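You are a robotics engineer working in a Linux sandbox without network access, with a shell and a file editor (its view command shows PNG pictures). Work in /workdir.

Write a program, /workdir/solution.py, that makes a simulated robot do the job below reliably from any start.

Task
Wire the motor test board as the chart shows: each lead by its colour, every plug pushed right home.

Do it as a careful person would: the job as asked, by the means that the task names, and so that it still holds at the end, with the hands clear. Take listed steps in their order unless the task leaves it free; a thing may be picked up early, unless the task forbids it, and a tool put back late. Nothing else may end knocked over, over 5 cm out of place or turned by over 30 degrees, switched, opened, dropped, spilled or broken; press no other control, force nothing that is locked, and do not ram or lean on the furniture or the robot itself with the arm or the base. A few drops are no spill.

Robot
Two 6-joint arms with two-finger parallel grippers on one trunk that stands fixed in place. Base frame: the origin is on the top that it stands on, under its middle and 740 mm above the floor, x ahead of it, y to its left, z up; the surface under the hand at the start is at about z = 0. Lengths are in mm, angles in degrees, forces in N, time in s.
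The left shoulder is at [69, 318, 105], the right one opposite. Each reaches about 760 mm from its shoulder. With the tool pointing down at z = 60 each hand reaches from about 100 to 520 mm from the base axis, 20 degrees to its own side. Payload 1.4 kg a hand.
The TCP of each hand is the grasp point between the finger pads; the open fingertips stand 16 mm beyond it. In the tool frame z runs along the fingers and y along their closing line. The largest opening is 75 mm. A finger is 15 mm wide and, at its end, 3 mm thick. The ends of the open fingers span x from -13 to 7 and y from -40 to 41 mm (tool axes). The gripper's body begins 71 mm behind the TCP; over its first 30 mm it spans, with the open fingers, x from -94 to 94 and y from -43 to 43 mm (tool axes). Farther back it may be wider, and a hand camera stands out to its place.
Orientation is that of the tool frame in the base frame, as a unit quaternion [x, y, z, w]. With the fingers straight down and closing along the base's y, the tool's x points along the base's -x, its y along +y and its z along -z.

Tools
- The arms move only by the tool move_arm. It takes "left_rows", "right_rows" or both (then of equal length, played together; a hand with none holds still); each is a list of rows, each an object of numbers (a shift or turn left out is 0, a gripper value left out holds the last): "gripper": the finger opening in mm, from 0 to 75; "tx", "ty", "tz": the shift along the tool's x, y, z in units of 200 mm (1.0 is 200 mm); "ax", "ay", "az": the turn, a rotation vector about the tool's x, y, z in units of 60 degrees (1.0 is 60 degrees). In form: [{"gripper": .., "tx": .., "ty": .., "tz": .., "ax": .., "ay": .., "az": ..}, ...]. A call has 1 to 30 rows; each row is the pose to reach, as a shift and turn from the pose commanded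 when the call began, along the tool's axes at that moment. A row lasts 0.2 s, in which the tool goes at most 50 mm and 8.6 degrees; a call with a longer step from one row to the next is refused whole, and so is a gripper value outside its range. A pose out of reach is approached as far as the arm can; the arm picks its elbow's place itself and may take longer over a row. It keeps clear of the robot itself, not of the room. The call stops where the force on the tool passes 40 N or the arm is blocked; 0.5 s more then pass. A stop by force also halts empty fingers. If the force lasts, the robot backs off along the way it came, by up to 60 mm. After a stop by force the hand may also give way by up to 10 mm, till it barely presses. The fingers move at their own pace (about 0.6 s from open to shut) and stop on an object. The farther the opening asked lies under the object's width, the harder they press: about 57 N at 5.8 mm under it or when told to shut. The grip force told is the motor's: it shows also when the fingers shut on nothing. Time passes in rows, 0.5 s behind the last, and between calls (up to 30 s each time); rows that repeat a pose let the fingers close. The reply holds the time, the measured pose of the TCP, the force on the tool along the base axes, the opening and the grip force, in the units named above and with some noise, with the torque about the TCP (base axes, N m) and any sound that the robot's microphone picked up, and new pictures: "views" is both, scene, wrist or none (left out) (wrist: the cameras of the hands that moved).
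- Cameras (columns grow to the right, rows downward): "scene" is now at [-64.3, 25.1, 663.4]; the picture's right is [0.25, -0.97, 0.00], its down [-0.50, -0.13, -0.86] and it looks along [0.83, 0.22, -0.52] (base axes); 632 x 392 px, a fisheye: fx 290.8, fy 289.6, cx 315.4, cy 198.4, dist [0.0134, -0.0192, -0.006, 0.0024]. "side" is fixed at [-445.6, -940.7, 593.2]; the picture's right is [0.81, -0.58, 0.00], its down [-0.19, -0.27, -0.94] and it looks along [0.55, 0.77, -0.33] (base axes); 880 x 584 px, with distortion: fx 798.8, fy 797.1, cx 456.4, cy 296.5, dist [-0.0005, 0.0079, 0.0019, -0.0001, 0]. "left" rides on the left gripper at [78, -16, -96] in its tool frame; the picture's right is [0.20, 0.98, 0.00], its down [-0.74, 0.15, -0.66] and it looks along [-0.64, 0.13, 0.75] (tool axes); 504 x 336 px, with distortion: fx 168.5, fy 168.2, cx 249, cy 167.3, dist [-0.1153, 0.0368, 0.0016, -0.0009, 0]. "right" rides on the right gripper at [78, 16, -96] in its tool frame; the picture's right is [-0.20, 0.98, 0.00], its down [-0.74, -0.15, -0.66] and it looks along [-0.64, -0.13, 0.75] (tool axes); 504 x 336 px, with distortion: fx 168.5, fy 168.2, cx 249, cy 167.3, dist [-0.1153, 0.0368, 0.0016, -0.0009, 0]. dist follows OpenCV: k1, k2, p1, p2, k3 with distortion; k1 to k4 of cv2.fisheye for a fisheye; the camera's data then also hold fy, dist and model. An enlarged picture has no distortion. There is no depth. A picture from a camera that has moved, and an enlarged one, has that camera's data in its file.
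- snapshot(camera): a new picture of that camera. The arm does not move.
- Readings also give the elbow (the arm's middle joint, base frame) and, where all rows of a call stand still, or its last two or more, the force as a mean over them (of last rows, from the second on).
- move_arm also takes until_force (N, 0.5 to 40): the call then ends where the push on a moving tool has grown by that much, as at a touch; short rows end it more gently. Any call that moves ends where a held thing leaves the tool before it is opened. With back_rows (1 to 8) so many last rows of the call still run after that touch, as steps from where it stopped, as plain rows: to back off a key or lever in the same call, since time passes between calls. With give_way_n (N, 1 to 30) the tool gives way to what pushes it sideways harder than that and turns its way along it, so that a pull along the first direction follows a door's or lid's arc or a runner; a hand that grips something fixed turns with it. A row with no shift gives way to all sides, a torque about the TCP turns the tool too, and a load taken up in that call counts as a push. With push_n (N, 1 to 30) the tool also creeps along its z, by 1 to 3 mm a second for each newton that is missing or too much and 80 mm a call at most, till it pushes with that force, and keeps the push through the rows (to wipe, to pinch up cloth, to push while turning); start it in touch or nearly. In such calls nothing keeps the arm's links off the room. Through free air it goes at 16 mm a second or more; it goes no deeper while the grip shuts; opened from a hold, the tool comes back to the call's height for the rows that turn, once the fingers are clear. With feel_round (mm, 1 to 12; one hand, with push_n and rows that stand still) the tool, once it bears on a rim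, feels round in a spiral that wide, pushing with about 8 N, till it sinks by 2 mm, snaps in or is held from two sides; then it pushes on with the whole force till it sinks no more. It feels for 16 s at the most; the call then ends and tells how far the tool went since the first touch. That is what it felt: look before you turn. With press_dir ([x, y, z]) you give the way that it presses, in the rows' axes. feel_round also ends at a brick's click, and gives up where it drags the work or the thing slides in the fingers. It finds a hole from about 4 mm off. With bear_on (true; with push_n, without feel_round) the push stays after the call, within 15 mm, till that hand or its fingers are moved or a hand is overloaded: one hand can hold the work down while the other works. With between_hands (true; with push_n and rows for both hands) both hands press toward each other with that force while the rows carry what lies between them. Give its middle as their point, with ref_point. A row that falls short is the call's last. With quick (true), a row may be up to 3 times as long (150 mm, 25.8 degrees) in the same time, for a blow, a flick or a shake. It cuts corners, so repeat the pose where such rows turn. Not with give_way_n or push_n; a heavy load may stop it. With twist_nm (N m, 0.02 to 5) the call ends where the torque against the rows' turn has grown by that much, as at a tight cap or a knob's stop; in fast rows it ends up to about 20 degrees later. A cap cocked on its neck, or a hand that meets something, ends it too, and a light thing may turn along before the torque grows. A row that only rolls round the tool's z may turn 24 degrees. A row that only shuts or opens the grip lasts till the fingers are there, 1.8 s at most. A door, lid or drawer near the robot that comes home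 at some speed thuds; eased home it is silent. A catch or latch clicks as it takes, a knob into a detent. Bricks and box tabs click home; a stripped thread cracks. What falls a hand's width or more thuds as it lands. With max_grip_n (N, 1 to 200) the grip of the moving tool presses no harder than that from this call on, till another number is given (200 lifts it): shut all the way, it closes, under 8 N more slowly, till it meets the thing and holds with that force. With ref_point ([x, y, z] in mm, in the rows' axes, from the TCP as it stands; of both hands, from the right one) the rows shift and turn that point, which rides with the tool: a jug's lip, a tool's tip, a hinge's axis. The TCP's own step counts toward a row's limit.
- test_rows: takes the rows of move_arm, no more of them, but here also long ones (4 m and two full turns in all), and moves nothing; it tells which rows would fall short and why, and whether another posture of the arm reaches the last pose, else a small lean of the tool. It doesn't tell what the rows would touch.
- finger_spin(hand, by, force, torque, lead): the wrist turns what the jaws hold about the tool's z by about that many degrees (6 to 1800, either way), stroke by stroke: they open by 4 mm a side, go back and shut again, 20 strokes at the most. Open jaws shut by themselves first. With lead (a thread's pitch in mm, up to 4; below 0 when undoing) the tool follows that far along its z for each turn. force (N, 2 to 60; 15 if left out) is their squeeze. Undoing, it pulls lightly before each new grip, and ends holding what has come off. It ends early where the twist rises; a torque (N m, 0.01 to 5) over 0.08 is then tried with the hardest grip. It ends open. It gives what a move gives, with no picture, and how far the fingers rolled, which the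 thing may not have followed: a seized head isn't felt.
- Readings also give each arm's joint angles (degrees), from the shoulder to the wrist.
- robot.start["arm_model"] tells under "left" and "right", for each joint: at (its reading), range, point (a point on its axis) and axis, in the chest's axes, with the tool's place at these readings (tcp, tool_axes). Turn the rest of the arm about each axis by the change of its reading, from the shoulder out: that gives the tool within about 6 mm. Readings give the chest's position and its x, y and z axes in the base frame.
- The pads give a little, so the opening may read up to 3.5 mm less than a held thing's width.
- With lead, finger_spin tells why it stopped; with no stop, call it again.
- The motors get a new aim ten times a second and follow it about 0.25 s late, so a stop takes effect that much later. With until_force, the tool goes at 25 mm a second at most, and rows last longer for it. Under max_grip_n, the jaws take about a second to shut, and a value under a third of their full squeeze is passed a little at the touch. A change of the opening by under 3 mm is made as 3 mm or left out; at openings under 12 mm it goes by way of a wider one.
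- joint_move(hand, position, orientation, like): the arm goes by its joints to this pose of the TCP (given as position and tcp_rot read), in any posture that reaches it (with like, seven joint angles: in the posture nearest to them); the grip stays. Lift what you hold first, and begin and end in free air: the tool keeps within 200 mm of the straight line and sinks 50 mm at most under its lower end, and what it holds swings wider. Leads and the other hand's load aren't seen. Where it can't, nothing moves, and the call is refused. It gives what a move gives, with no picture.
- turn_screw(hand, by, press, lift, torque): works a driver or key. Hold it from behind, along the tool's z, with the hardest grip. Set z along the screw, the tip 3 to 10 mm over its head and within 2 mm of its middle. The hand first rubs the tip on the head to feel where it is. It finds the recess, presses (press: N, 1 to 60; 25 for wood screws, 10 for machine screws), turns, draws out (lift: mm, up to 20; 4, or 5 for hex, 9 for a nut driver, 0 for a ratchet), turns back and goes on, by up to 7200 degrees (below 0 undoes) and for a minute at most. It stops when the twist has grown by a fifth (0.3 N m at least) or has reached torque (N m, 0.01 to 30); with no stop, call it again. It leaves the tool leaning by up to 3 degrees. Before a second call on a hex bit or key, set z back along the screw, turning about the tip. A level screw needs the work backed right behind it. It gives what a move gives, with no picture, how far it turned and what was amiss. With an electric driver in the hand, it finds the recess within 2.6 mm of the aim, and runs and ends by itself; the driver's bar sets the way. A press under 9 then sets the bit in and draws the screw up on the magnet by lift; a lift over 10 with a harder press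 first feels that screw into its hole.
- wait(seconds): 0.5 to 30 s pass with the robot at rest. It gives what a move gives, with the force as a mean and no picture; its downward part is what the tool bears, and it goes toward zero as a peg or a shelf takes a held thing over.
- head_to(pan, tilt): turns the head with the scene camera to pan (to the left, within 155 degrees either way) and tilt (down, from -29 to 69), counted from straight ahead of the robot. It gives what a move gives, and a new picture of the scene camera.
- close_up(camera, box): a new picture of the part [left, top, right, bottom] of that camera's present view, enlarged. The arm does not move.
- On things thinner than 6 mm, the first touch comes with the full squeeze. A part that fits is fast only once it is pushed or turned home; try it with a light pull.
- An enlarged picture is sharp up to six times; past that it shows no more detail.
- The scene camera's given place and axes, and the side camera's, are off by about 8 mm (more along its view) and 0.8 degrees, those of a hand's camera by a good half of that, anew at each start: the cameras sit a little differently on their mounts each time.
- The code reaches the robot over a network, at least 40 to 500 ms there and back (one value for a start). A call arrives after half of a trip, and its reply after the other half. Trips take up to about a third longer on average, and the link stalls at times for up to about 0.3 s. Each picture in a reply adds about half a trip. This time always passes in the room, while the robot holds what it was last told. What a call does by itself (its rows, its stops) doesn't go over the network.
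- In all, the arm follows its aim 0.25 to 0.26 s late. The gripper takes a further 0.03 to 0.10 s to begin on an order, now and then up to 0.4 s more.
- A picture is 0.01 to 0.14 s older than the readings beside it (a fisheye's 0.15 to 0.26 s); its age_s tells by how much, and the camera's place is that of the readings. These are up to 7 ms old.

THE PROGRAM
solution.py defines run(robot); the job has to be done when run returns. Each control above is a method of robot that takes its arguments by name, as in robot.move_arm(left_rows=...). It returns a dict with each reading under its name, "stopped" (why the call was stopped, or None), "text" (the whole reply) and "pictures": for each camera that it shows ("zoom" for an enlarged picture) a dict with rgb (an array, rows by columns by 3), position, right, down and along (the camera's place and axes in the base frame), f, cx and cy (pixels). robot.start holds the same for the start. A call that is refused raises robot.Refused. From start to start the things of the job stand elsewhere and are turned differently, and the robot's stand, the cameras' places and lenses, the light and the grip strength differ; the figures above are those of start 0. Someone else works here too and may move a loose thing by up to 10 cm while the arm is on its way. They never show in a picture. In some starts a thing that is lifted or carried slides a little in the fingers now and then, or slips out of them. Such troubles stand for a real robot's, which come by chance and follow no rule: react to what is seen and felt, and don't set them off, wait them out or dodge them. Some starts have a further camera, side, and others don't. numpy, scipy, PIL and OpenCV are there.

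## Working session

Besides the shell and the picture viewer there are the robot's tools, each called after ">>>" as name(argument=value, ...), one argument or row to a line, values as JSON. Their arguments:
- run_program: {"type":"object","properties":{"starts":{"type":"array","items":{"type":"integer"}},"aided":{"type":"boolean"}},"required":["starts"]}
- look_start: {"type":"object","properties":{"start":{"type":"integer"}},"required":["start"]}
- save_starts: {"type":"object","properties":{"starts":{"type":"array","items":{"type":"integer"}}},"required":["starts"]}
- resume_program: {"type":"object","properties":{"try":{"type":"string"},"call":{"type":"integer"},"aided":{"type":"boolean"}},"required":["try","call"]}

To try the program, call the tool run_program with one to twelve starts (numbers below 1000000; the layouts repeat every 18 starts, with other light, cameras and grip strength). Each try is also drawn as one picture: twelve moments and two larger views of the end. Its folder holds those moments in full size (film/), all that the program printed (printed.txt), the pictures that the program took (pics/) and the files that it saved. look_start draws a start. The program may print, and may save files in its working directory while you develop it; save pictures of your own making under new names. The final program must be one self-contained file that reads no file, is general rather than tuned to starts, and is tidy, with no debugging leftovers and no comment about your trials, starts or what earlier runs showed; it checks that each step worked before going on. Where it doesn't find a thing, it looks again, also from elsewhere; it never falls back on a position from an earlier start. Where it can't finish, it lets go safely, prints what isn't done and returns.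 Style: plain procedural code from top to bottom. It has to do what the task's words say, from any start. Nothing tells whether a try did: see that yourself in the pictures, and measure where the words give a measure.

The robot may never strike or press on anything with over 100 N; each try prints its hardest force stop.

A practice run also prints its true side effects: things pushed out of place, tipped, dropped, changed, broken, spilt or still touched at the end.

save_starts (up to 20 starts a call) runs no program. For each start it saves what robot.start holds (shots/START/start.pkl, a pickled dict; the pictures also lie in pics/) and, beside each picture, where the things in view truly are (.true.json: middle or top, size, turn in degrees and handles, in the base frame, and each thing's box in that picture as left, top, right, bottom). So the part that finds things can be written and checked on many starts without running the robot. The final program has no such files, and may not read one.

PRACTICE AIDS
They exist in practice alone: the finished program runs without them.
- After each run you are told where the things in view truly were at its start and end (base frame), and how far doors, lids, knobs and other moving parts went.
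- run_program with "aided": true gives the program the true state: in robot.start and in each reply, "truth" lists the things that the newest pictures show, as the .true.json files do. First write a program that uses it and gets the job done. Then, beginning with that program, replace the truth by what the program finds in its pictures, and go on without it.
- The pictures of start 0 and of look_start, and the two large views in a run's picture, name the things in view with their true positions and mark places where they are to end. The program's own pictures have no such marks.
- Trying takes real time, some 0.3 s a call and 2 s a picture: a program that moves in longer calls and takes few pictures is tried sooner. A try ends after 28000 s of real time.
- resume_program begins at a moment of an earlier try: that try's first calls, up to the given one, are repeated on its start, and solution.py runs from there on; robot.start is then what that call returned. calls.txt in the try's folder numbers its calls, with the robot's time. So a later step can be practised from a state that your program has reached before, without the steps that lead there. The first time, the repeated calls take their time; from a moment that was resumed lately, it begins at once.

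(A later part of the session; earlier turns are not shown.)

View /workdir/v/a.png

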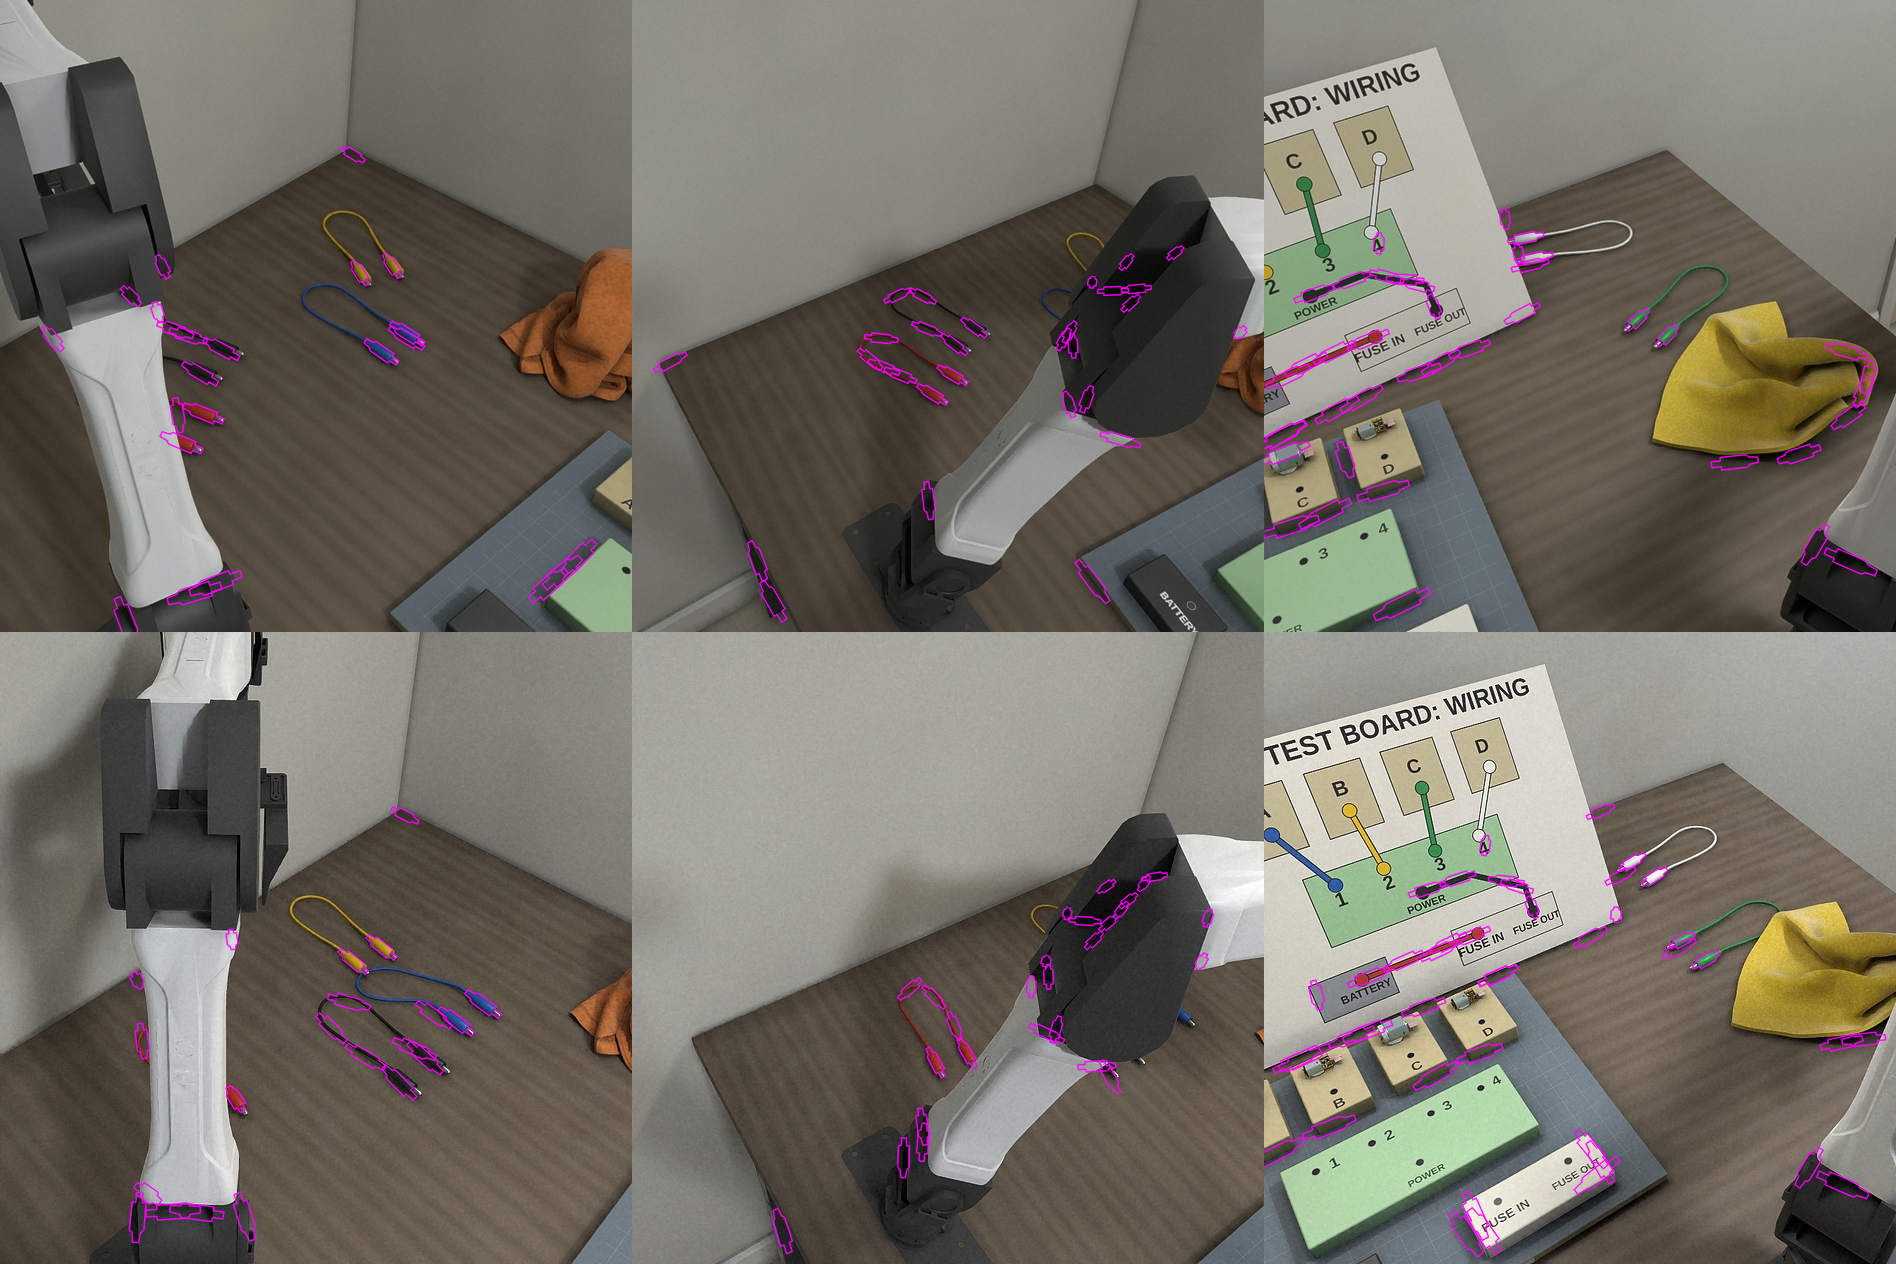

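```bash
cd /workdir && ls && cat src/p1_head.py
```

```text
ba.pkl
ba.py
cal.pkl
cal.py
cal2.pkl
e1.py
e2.py
e3.py
e4.py
e5.py
e6.py
e7.py
e8.py
kin.py
last.py
lib0.py
mont.py
off.py
pics
runs
shots
solution.py
src
start0
t.py
util.py
v
vis0.py
"""Wire the motor test board as its chart shows.

The robot finds the board, reads the chart and calibrates its arms and cameras
on the sockets. Then, plug by plug, it picks the plug off the table, swings it
upright between the fingers against the side of a block, aims the pin with the
hand's camera and pushes until the plug snaps home.

Lengths are in mm and angles in degrees. A pose is (position, rotation matrix).
A plug is (middle, unit vector toward its pin). All state lives in the dict `job`.
"""
import itertools

import cv2
import numpy as np
from scipy import ndimage
from scipy.optimize import least_squares
from scipy.spatial.transform import Rotation

# The board, in its own frame: origin under POWER, x toward the motors.
SOCKETS = {
    "A": (116, 114), "B": (116, 38), "C": (116, -38), "D": (116, -114),
    "1": (42, 78), "2": (42, 28), "3": (42, -28), "4": (42, -78), "POWER": (0, 0),
    "BATTERY": (-72, 90), "FUSE IN": (-72, -40), "FUSE OUT": (-72, -108),
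}
PATTERN = np.array(list(SOCKETS.values()), float)
TOP = 30.0
# Boxes are (x from, x to, y from, y to, height).
PLATE = (-123, 177, -180, 180, 12)
BLOCKS = [(-25, 59, -104, 104, TOP), (-104, -56, 60, 140, TOP), (-104, -56, -138, -14, TOP)]
MOTORS = [box for y in (114, 38, -38, -114)
          for box in ((90, 166, y - 28, y + 28, TOP), (135, 165, y - 22, y + 20, 50))]
DRIVER_GREEN = np.array([0.83, 1.0, 0.79])
# The chart draws the board to scale; these are its sheet's corners in that drawing.
SHEET = np.array([[213, 210], [213, -210], [-126, -210], [-126, 210]], float)

# A plug's outline: distance from its middle toward the pin, and radius there.
PLUG_ALONG = np.array([-22.5, -13.5, -13.4, -11.0, 13.5, 13.6, 22.5])
PLUG_RADIUS = np.array([2.5, 3.5, 4.5, 5.9, 5.9, 2.75, 2.75])
PIN_END, SHOULDER, BODY_RADIUS, PIN_RADIUS = 22.5, 13.5, 5.9, 2.75
CABLE = 230.0
HUES = {"red": 2, "yellow": 47, "green": 135, "blue": 222}
COLOURS = [*HUES, "white", "black"]

# The arms.
HANDS = ("left", "right")
ARM_BASE = {"left": np.array([60.0, 300, 105]), "right": np.array([60.0, -300, 105])}
MIRROR = {"left": -1, "right": 1}
SHOULDER_OUT, UPPER_ARM, FOREARM, WRIST, ELBOW_BEND = 20.0, 264.0, 252.25, 74.0, 13.76
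WRIST_TO_TCP = np.array([44.0, 0, 166.3])
JOINT_MIN = np.array([-148.0, -88, 22, -88, 2, -118])
JOINT_MAX = np.array([173.0, 118, 175, 88, 178, 118])
STIFFNESS = np.radians([80, 80, 80, 12, 12, 12])  # N m per degree
FRICTION = np.array([0.25, 0.65, 0.7, 0.6, 0.5, 0.35])  # degrees that a joint trails its command
SAG = np.array([0, 0.07, 0.07, 0.5, 1.0, 0])  # degrees per N m that the readings miss
LINK_MASS = np.array([1.47, 0.98, 0.47, 0.4, 0.7])
UP = np.array([0.0, 0, 1])


class Trouble(Exception):
    """A step did not work; the text says how."""


# ---------------------------------------------------------------- geometry

def unit(v):
    v = np.asarray(v, float)
    return v / np.maximum(np.linalg.norm(v, axis=-1, keepdims=True), 1e-9)


def length(v):
    return np.linalg.norm(v, axis=-1)


def turn(vector):
    """Rotation matrix of a rotation vector in degrees."""
    return cv2.Rodrigues(np.radians(np.asarray(vector, float)))[0]


def turn_between(first, second):
    """Rotation vector, in the first frame's axes, that takes it to the second."""
    return Rotation.from_matrix(first.T @ second).as_rotvec(degrees=True)


def heading(v):
    return np.degrees(np.arctan2(v[1], v[0]))


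def direction(azimuth, elevation=0.0):
    a, e = np.broadcast_arrays(np.radians(azimuth), np.radians(elevation))
    return np.stack([np.cos(a) * np.cos(e), np.sin(a) * np.cos(e), np.sin(e)], -1)


def wrap(angle):
    return (angle + 180) % 360 - 180


def at_height(points, z):
    xy = np.asarray(points, float)[..., :2]
    return np.concatenate([xy, np.full_like(xy[..., :1], z)], -1)


def circle(count):
    return direction(np.arange(count) * 360 / count)[:, :2]


def ramp(value, zero, one):
    return np.clip((value - zero) / (one - zero), 0, 1)


def tool_rotation(azimuth, tilt):
    """Fingers down, swung by tilt toward azimuth; the camera is on the opposite side."""
    return turn([0, 0, azimuth]) @ turn([0, 180 - tilt, 0])


def from_board(board, points):
    return np.asarray(points, float) @ turn([0, 0, board[2]]).T + at_height(board, 0)


def to_board(board, points):
    return (np.asarray(points, float) - at_height(board, 0)) @ turn([0, 0, board[2]])


def socket_place(board, name):
    return from_board(board, at_height(SOCKETS[name], TOP))
```

```bash
cd /workdir && cat src/p2_arm.py src/p3_cam.py
```

```text
# ---------------------------------------------------------------- arm model

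def chain(hand, joints):
    """Each joint's axis and a point on it, and the tool's pose."""
    mirror = MIRROR[hand]
    swing = turn([0, 0, mirror * joints[0]])
    pitches = np.cumsum(joints[1:4]) - [0, ELBOW_BEND, 0]
    points = [ARM_BASE[hand], ARM_BASE[hand] + SHOULDER_OUT * swing[:, 0]]
    for link, pitch in zip((UPPER_ARM, FOREARM, WRIST), np.radians(pitches)):
        points.append(points[-1] + link * (np.sin(pitch) * swing[:, 0] + np.cos(pitch) * UP))
    wrist = swing @ turn([0, pitches[2], 0])
    tool = wrist @ turn([mirror * (joints[4] - 90), 0, 0]) @ turn([0, 0, mirror * joints[5]])
    axes = [mirror * UP, *[swing[:, 1]] * 3, mirror * wrist[:, 0], mirror * tool[:, 2]]
    return np.array(axes), np.array(points + points[-1:]), (points[-1] + tool @ WRIST_TO_TCP, tool)


def pose_of(hand, joints):
    return chain(hand, joints)[2]


def joints_of(hand, pose):
    """Inverse of pose_of; beyond the arm's reach the elbow comes out straight."""
    mirror = MIRROR[hand]
    wrist = pose[0] - pose[1] @ WRIST_TO_TCP - ARM_BASE[hand]
    tool = turn([0, 0, -heading(wrist)]) @ pose[1]
    pitch = np.arctan2(tool[0, 2], tool[2, 2]) % (2 * np.pi)
    out = np.hypot(wrist[0], wrist[1]) - SHOULDER_OUT - WRIST * np.sin(pitch)
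    rise = wrist[2] - WRIST * np.cos(pitch)
    cosine = (out ** 2 + rise ** 2 - UPPER_ARM ** 2 - FOREARM ** 2) / (2 * UPPER_ARM * FOREARM)
    elbow = np.arccos(min(1.0, max(-1.0, cosine)))
    shoulder = np.arctan2(out, rise) - np.arctan2(FOREARM * np.sin(elbow), UPPER_ARM + FOREARM * np.cos(elbow))
    joints = [mirror * np.arctan2(wrist[1], wrist[0]), shoulder, elbow, pitch - shoulder - elbow,
              mirror * np.arctan2(-tool[1, 2], np.hypot(tool[1, 0], tool[1, 1])),
              mirror * np.arctan2(tool[1, 0], tool[1, 1])]
    return np.degrees(joints) + [0, 0, ELBOW_BEND, -ELBOW_BEND, 90, 0]


def levers(hand, joints, point):
    """How far a point that rides with the tool moves per radian of each joint (6 by 3)."""
    axes, pivots, _ = chain(hand, joints)
    return np.cross(axes, point - pivots)


def droop(hand, joints):
    """How far the arm's weight bends each joint beyond its reading."""
    axes, pivots, (_, tool) = chain(hand, joints)
    centres = np.vstack([(pivots[1:5] + pivots[2:6]) / 2, pivots[5] + tool @ [10, 0, 80]])
    moments = np.array([LINK_MASS[max(j - 1, 0):] @ (centres[max(j - 1, 0):] - pivots[j]) for j in range(6)])
    return SAG * 9.81e-3 * (axes[:, 1] * moments[:, 0] - axes[:, 0] * moments[:, 1])


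def read_pose(job, hand):
    reply = job["reply"]
    return np.array(reply[hand + "_position"], float), Rotation.from_quat(reply[hand + "_tcp_rot"]).as_matrix()


def read_joints(job, hand):
    return joints_of(hand, read_pose(job, hand))


def true_pose(job, hand, joints=None):
    """Where the tool really is when the motors stand at these angles (default: now)."""
    joints = read_joints(job, hand) if joints is None else joints
    return pose_of(hand, joints + job["offset"][hand] + droop(hand, joints))


def motor_angles(job, hand, pose):
    joints = joints_of(hand, pose)
    return joints - job["offset"][hand] - droop(hand, joints)


def slack(job, hand, pose):
    """Degrees left to the nearest joint limit at a pose; below 0 it is out of reach."""
    joints = joints_of(hand, pose)
    motors = joints - job["offset"][hand]
    return min((motors - JOINT_MIN).min(), (JOINT_MAX - motors).min(), joints[2] - JOINT_MIN[2])


# ---------------------------------------------------------------- moving

def call(job, control, **arguments):
    reply = getattr(job["robot"], control)(**arguments)
    if "left_position" in reply:
        job["reply"] = reply
    for line in reply["text"].splitlines():
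        if line.startswith("heard"):
            job["sounds"] += [sound for sound in ("snap", "pop") if sound in line]
    return reply


def joint_move(job, hand, joints):
    """Go to motor angles in free air; afterwards the command is known exactly."""
    position, rotation = pose_of(hand, joints)
    reply = call(job, "joint_move", hand=hand, position=position.tolist(),
                 orientation=Rotation.from_matrix(rotation).as_quat().tolist(),
                 like=np.insert(joints, 2, 0).tolist())
    job["command"][hand] = read_joints(job, hand) if reply["stopped"] else joints


def drive(job, hand, aims, step=40.0, grip=None, **options):
    """Command a list of motor angles in turn, in rows of at most step mm."""
    path = [job["command"][hand]]
    for aim in aims:
        aim = np.clip(aim, JOINT_MIN - [0, 0, 5, 0, 0, 0], JOINT_MAX)
        for count in itertools.count(1):
            between = np.linspace(path[-1], aim, count + 1)
            poses = [pose_of(hand, joints) for joints in between]
            if all(length(b[0] - a[0]) <= step and length(turn_between(a[1], b[1])) <= 8.3
                   for a, b in zip(poses, poses[1:])):
                break
        path += list(between[1:])
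    for first in range(1, len(path), 30):
        origin, axes = pose_of(hand, path[first - 1])
        rows = []
        for joints in path[first:first + 30]:
            position, rotation = pose_of(hand, joints)
            values = np.r_[(position - origin) @ axes / 200, turn_between(axes, rotation) / 60]
            rows.append(dict(zip(("tx", "ty", "tz", "ax", "ay", "az"), values.tolist())))
            job["command"][hand] = joints
        if grip is not None:
            rows[0]["gripper"] = float(grip)
        reply = call(job, "move_arm", **{hand + "_rows": rows}, **options)
        if reply["stopped"]:
            job["command"][hand] = read_joints(job, hand)
            raise Trouble(reply["stopped"])


def move(job, hand, poses, **options):
    """Take the real tool through poses, leading each joint by what its friction holds back."""
    last, aims = read_joints(job, hand), []
    for pose in poses:
        joints = motor_angles(job, hand, pose)
        aims.append(joints + FRICTION * np.clip((joints - last) / 0.15, -1, 1))
        last = joints
    drive(job, hand, aims, **options)


def line(start, end, step=25.0):
    """Poses along the straight way from one pose (left out) to another."""
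    spin = turn_between(start[1], end[1])
    count = int(max(length(end[0] - start[0]) / step, length(spin) / 7)) + 1
    return [(start[0] + part * (end[0] - start[0]), start[1] @ turn(part * spin))
            for part in np.arange(1, count + 1) / count]


def slide(job, hand, pose, step=25.0, **options):
    move(job, hand, line(true_pose(job, hand), pose, step), **options)


def set_grip(job, hand, opening, force=200):
    drive(job, hand, [job["command"][hand]], grip=opening, max_grip_n=force)


def opening(job, hand):
    return job["reply"][hand + "_opening"]


# ---------------------------------------------------------------- cameras

def as_view(picture):
    """A picture with its pinhole model: place, axes (as columns) and lens matrix."""
    return {"rgb": picture["rgb"], "place": np.array(picture["position"], float),
            "axes": np.array([picture["right"], picture["down"], picture["along"]], float).T,
            "lens": np.array([[picture["f"], 0, picture["cx"]],
                              [0, picture.get("fy", picture["f"]), picture["cy"]], [0, 0, 1.0]])}


def to_pixel(view, points):
    seen = (np.asarray(points, float) - view["place"]) @ (view["axes"] @ view["lens"].T)
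    return seen[..., :2] / np.maximum(seen[..., 2:], 1e-3)


def sight(view, pixels):
    return unit(at_height(pixels, 1) @ np.linalg.inv(view["axes"] @ view["lens"].T))


def on_level(view, pixels, z):
    rays = sight(view, pixels)
    return view["place"] + rays * (z - view["place"][2]) / np.minimum(rays[..., 2:], -1e-3)


def in_picture(view, points, border=0):
    pixels = to_pixel(view, points)
    return ((pixels >= border) & (pixels < np.array(view["rgb"].shape[1::-1]) - border)).all(-1)


def sample(image, pixels):
    """Interpolated image values at any array of pixels."""
    count = pixels.size // 2
    grid = np.zeros((count // 1024 + 1, 1024, 2), np.float32)
    grid.reshape(-1, 2)[:count] = np.clip(pixels.reshape(-1, 2), -9, 9999)
    values = cv2.remap(image, grid, None, cv2.INTER_LINEAR, borderMode=cv2.BORDER_REPLICATE)
    return values.reshape(grid.size // 2, -1)[:count].reshape(pixels.shape[:-1] + image.shape[2:])


def level_grid(low, high, step, z):
    xs, ys = np.arange(low[0], high[0], step), np.arange(low[1], high[1], step)
    return at_height(np.stack(np.meshgrid(xs, ys, indexing="ij"), -1), z)


def remounted(view, error):
    """The view of a camera that sits off its given place by a shift and a turn in its own axes."""
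    return dict(view, place=view["place"] + view["axes"] @ error[:3], axes=view["axes"] @ turn(error[3:]))


def in_frame(view, pose):
    return dict(view, place=(view["place"] - pose[0]) @ pose[1], axes=pose[1].T @ view["axes"])


def out_of_frame(view, pose):
    return dict(view, place=pose[0] + pose[1] @ view["place"], axes=pose[1] @ view["axes"])


def close_up(job, camera, rays):
    """An enlarged picture that takes in the rays (in the camera's axes)."""
    whole = job["robot"].start["pictures"][camera]
    size = np.array(whole["rgb"].shape[1::-1], float)
    rays = unit(rays)
    rays[:, 2] = np.maximum(rays[:, 2], 0.4)
    lens = (np.zeros(3), np.zeros(3), as_view(whole)["lens"], np.array(whole["dist"], float))
    project = cv2.fisheye.projectPoints if whole.get("model") == "fisheye" else cv2.projectPoints
    pixels = project(rays[None], *lens)[0].reshape(-1, 2)
    shape = np.ones(2) if camera == "scene" else size / size[0]
    half = shape * np.clip((np.ptp(pixels, axis=0) / shape).max(), size[0] / 6, (size / shape).min()) / 2
    middle = np.clip((pixels.min(0) + pixels.max(0)) / 2, half, size - half)
    box = np.round(np.r_[middle - half, middle + half]).astype(int).tolist()
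    view = as_view(call(job, "close_up", camera=camera, box=box)["pictures"]["zoom"])
    view["rgb"] = (view["rgb"] * job["balance"][camera]).astype(np.float32)
    return remounted(view, job["mount"][camera])


def ball(middle, radius):
    return middle + radius * np.vstack([np.eye(3), -np.eye(3)])


def look_from_head(job, target, radius):
    """Turn the head to a place and take an enlarged picture of its surroundings."""
    way = target - job["eye"]
    tilt = np.degrees(np.arctan2(-way[2], length(way[:2])))
    reply = call(job, "head_to", pan=float(heading(way)), tilt=float(min(tilt, 68)))
    whole = remounted(as_view(reply["pictures"]["scene"]), job["mount"]["scene"])
    middle = (target - whole["place"]) @ whole["axes"]
    return close_up(job, "scene", ball(middle, radius))


def hand_camera(job, hand, pose):
    """The hand's camera, without a new picture, if the tool stood at a pose."""
    return out_of_frame(remounted(job["camera"][hand], job["mount"][hand]), pose)


def look_from_hand(job, hand, points):
    """An enlarged picture from a hand's camera that takes in the points."""
    pose = true_pose(job, hand)
    camera = hand_camera(job, hand, pose)
    view = close_up(job, hand, (points - camera["place"]) @ camera["axes"])
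    return dict(view, place=camera["place"], axes=camera["axes"])


# ---------------------------------------------------------------- sockets

def find_discs(view, low, high):
    """Places at the sockets' height that look like a small disc on a plain ground."""
    step = 0.8
    grid = level_grid(low, high, step, TOP)
    image = cv2.GaussianBlur(sample(np.log(view["rgb"] + 12), to_pixel(view, grid)), (0, 0), 0.5)

    def shifted(way):
        return cv2.warpAffine(image, np.c_[np.eye(2), -way / step], image.shape[1::-1])

    def gap(first, second):
        return cv2.transform(cv2.absdiff(first, second), np.ones((1, 3)) / 3)

    contrast, uneven, last = np.inf, 0, shifted(5 * circle(12)[-1])
    for way in circle(12):
        outside = shifted(5 * way)
        contrast = np.minimum(contrast, np.maximum(gap(outside, shifted(1.8 * way)), gap(outside, shifted(2.9 * way))))
        uneven, last = uneven + gap(outside, last) / 12, outside
    score = (contrast - uneven) * in_picture(view, grid, 4)
    peaks = (score == ndimage.maximum_filter(score, 11)) & (score > 0.04)
    return grid[peaks][np.argsort(-score[peaks])[:40]]


def disc_middle(view, guess):
    """The middle of a socket's rim near a guess, or None if no such rim shows."""
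    image = cv2.GaussianBlur(view["rgb"], (0, 0), 0.6)
    ways, radii = at_height(circle(32), 0), np.arange(1.5, 5.6, 0.1)
    middle = guess
    for _ in range(3):
        rings = sample(image, to_pixel(view, middle + radii[:, None, None] * ways))
        gap = np.abs(rings - np.median(rings[-8:], 0)).mean(-1)
        rim = radii[::-1][np.argmax(gap[::-1] > 0.35 * gap[:-10].max(0), 0)]
        fit = least_squares(lambda c: rim - c[2] - ways[:, :2] @ c[:2], [0, 0, np.median(rim)],
                            loss="cauchy", f_scale=0.15)
        middle = middle + at_height(fit.x, 0)
    return middle if 2.8 < fit.x[2] < 4.7 and np.mean(np.abs(fit.fun) < 0.3) > 0.7 else None


def match_pattern(discs, near=None):
    """How many discs the socket pattern explains at best, the board's pose then, and where it puts the sockets."""
    seen, model = discs[:, :2] @ [1, 1j], PATTERN @ [1, 1j]
    i, j = np.nonzero(~np.eye(len(seen), dtype=bool))
    best = (0, None, None)
    for a, b in itertools.combinations(range(len(model)), 2):
        spin = (seen[i] - seen[j]) / (model[a] - model[b])
        shift = seen[i] - spin * model[a]
        likely = (np.abs(np.abs(spin) - 1) < 0.15) & (np.abs(np.angle(spin, deg=True)) < 60)
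        if near is not None:
            likely &= (np.abs(shift - near[:2] @ [1, 1j]) < 60) & (np.abs(np.angle(spin, deg=True) - near[2]) < 14)
        if likely.any():
            spin, shift = spin[likely], shift[likely]
            placed = spin[:, None] * model + shift[:, None]
            fits = np.maximum(0, 1 - (np.abs(placed[..., None] - seen).min(2) / 5) ** 2).sum(1)
            k = fits.argmax()
            if fits[k] > best[0]:
                best = (fits[k], np.array([shift[k].real, shift[k].imag, np.angle(spin[k], deg=True)]),
                        at_height(np.c_[placed[k].real, placed[k].imag], TOP))
    return best


def find_sockets(view, near):
    """The pixel of each socket that a roughly known camera shows of a roughly known board."""
    pixels = to_pixel(view, find_discs(view, near[:2] - [170, 210], near[:2] + [220, 210]))
    trials = []
    for pitch, roll in itertools.product((0, -4, 4), repeat=2):
        leaning = dict(view, axes=turn([roll, pitch, 0]) @ view["axes"])
        middle = at_height(near, TOP)
        leaning["place"] = view["place"] + middle - on_level(leaning, to_pixel(view, middle), TOP)
        trials.append((*match_pattern(on_level(leaning, pixels, TOP), near), leaning))
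    fit, _, places, leaning = max(trials, key=lambda trial: trial[0])
    found, discs = {}, on_level(leaning, pixels, TOP)
    for name, place in zip(SOCKETS, places if fit > 4.5 else []):
        misses = length(discs - place)
        middle = disc_middle(leaning, discs[misses.argmin()]) if misses.min() < 7 else None
        if middle is not None:
            found[name] = to_pixel(leaning, middle)
    return found


def find_board(job):
    """Set the board's rough pose from the head's pictures."""
    for target in ([350, 80, 0], [350, 350, 0], [350, -250, 0], [550, 80, 0]):
        target = np.array(target, float)
        view = look_from_head(job, target, 380)
        fit, board, _ = match_pattern(find_discs(view, target - [260, 400, 0], target + [260, 400, 0]))
        if fit > 7:
            job["board"] = board
            return
    raise Trouble("the board is not in sight")


# ---------------------------------------------------------------- calibration

def fingertips(gap):
    """The points of the fingertips, in the tool's frame, that stand out most in its camera's picture."""
    return np.array([[6.3, side * (gap / 2 + 1.7), 15.5] for side in (-1, 1)])


def find_fingertips(views, gap):
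    """Pixels of both fingertips, from like pictures (in the tool's frame) with different backgrounds."""
    view = views[0]
    light = cv2.GaussianBlur(np.max([each["rgb"].max(2) for each in views], 0), (0, 0), 0.7)
    across, ahead = np.meshgrid(np.arange(-18, 18, 0.1), np.arange(-24, 18, 0.1))
    pixels = []
    for tip in fingertips(gap):
        forward = unit(np.cross([0, 1, 0], tip - view["place"]))
        forward *= np.sign(forward[2])
        grid = to_pixel(view, tip + across[..., None] * [0, 1, 0] + ahead[..., None] * forward)
        patch = sample(light, grid)
        labels, count = ndimage.label(patch < (np.percentile(patch[:40], 8) + np.median(patch[-200:])) / 2)
        finger = labels == 1 + np.bincount(labels[0], minlength=count + 2)[1:].argmax()
        if not finger.any() or ahead[finger].max() > 16:
            return None
        end = ahead[finger].max()
        side = across[finger & (ahead > end - 0.7)].mean()
        pixels.append(to_pixel(view, tip + [0, side, 0] + end * forward))
    return np.array(pixels)


def calibration_poses(job, hand, count):
    """Poses with a good view of the sockets, as unlike each other as can be."""
    sockets = from_board(job["board"], at_height(PATTERN, TOP))
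    poses = []
    for azimuth, tilt, z, back in itertools.product(range(-150, 151, 25), (0, 15, 30), (110, 170), (20, 70, 120)):
        pose = (at_height(sockets.mean(0), z) - back * direction(azimuth), tool_rotation(azimuth, tilt))
        rays = unit(sockets - hand_camera(job, hand, pose)["place"])
        x, y, z = (rays @ pose[1]).T
        seen = (rays[:, 2] < -0.5) & (x < 0) & (-x < 0.65 * z) & (np.abs(y) < z)
        if seen.sum() >= 8 and slack(job, hand, pose) > 3 and clear(job, pose, 75, 25):
            poses.append(pose)
    if not poses:
        return []
    angles = np.array([joints_of(hand, pose) for pose in poses]) * [1, 1, 1, 1, 1.5, 0.6]
    chosen = [int(length(angles - angles.mean(0)).argmax())]
    while len(chosen) < min(count, len(poses)):
        chosen.append(int(length(angles[:, None] - angles[chosen]).min(1).argmax()))
    return [poses[k] for k in sorted(chosen, key=lambda k: angles[k, 5])]


def white_balance(sightings):
    """Channel gains that give the driver block its known green around its sockets."""
    colours = [np.median(sample(view["rgb"], to_pixel(view, on_level(view, found[name], TOP)
                                                      + at_height(7 * circle(16), 0))), 0)
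               for view, found, _ in sightings for name in found if name in ("1", "2", "3", "4", "POWER")]
    gains = DRIVER_GREEN / np.median(unit(colours), 0)
    return gains / gains.mean()


def solve_calibration(job, sightings, tips):
    """Fit the board's pose, the cameras' mounts and the joints' offsets to all that was seen."""
    spread = np.r_[30, 30, 4, [8] * 3, [0.7] * 3, ([4] * 3 + [0.45] * 3) * 2, [0.5, 0.8, 1.2, 2.5, 2.5, 2.5] * 2]
    rough = job["board"]

    def misfit(guess):
        values = guess * spread
        job["board"] = rough + values[:3]
        job["mount"] = dict(zip(("scene",) + HANDS, values[3:21].reshape(3, 6)))
        job["offset"] = dict(zip(HANDS, values[21:].reshape(2, 6)))
        errors = [guess]
        for camera, seen in sightings.items():
            for view, found, joints in seen:
                if camera == "scene":
                    model = remounted(view, job["mount"][camera])
                else:
                    model = dict(hand_camera(job, camera, true_pose(job, camera, joints)), lens=view["lens"])
                places = from_board(job["board"], at_height([SOCKETS[name] for name in found], TOP))
                angles = (to_pixel(model, places) - list(found.values())) / view["lens"][0, 0]
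                errors.append(angles.ravel() / (0.0005 if camera == "scene" else 0.004))
        for hand, (view, gap, pixels) in tips.items():
            angles = (to_pixel(remounted(view, job["mount"][hand]), fingertips(gap)) - pixels) / view["lens"][0, 0]
            errors.append(angles.ravel() / 0.001)
        return np.concatenate(errors)

    fit = least_squares(misfit, np.zeros(len(spread)), loss="soft_l1", f_scale=2.5)
    return np.sqrt(np.mean(misfit(fit.x) ** 2))


def calibrate(job):
    """Look at the sockets with every camera and learn how the readings differ from the truth."""
    view = look_from_head(job, from_board(job["board"], [20, 0, TOP]), 190)
    sightings = {"scene": [(view, find_sockets(view, job["board"]), None)]}
    tips = {}
    for hand in HANDS:
        sightings[hand], finger_views = [], []
        for pose in calibration_poses(job, hand, 6):
            travel(job, hand, pose, grip=75)
            call(job, "wait", seconds=0.5)
            view = look_from_hand(job, hand, from_board(job["board"], at_height(PATTERN * 1.15, TOP)))
            found = find_sockets(view, job["board"])
            if len(found) >= 5:
                sightings[hand].append((view, found, read_joints(job, hand)))
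            if len(finger_views) < 4:
                pose = true_pose(job, hand)
                corners = pose[0] + fingertips(115) @ pose[1].T
                finger_views.append(in_frame(look_from_hand(job, hand, corners), pose))
        if len(sightings[hand]) < 2:
            raise Trouble(f"the {hand} hand's camera does not show the sockets")
        pixels = find_fingertips(finger_views, opening(job, hand))
        if pixels is not None:
            tips[hand] = (finger_views[0], opening(job, hand), pixels)
        park(job, hand)
    if solve_calibration(job, sightings, tips) > 3:
        raise Trouble("the cameras do not agree on where the board is")
    for hand in HANDS:
        job["balance"][hand] = white_balance(sightings[hand])
```

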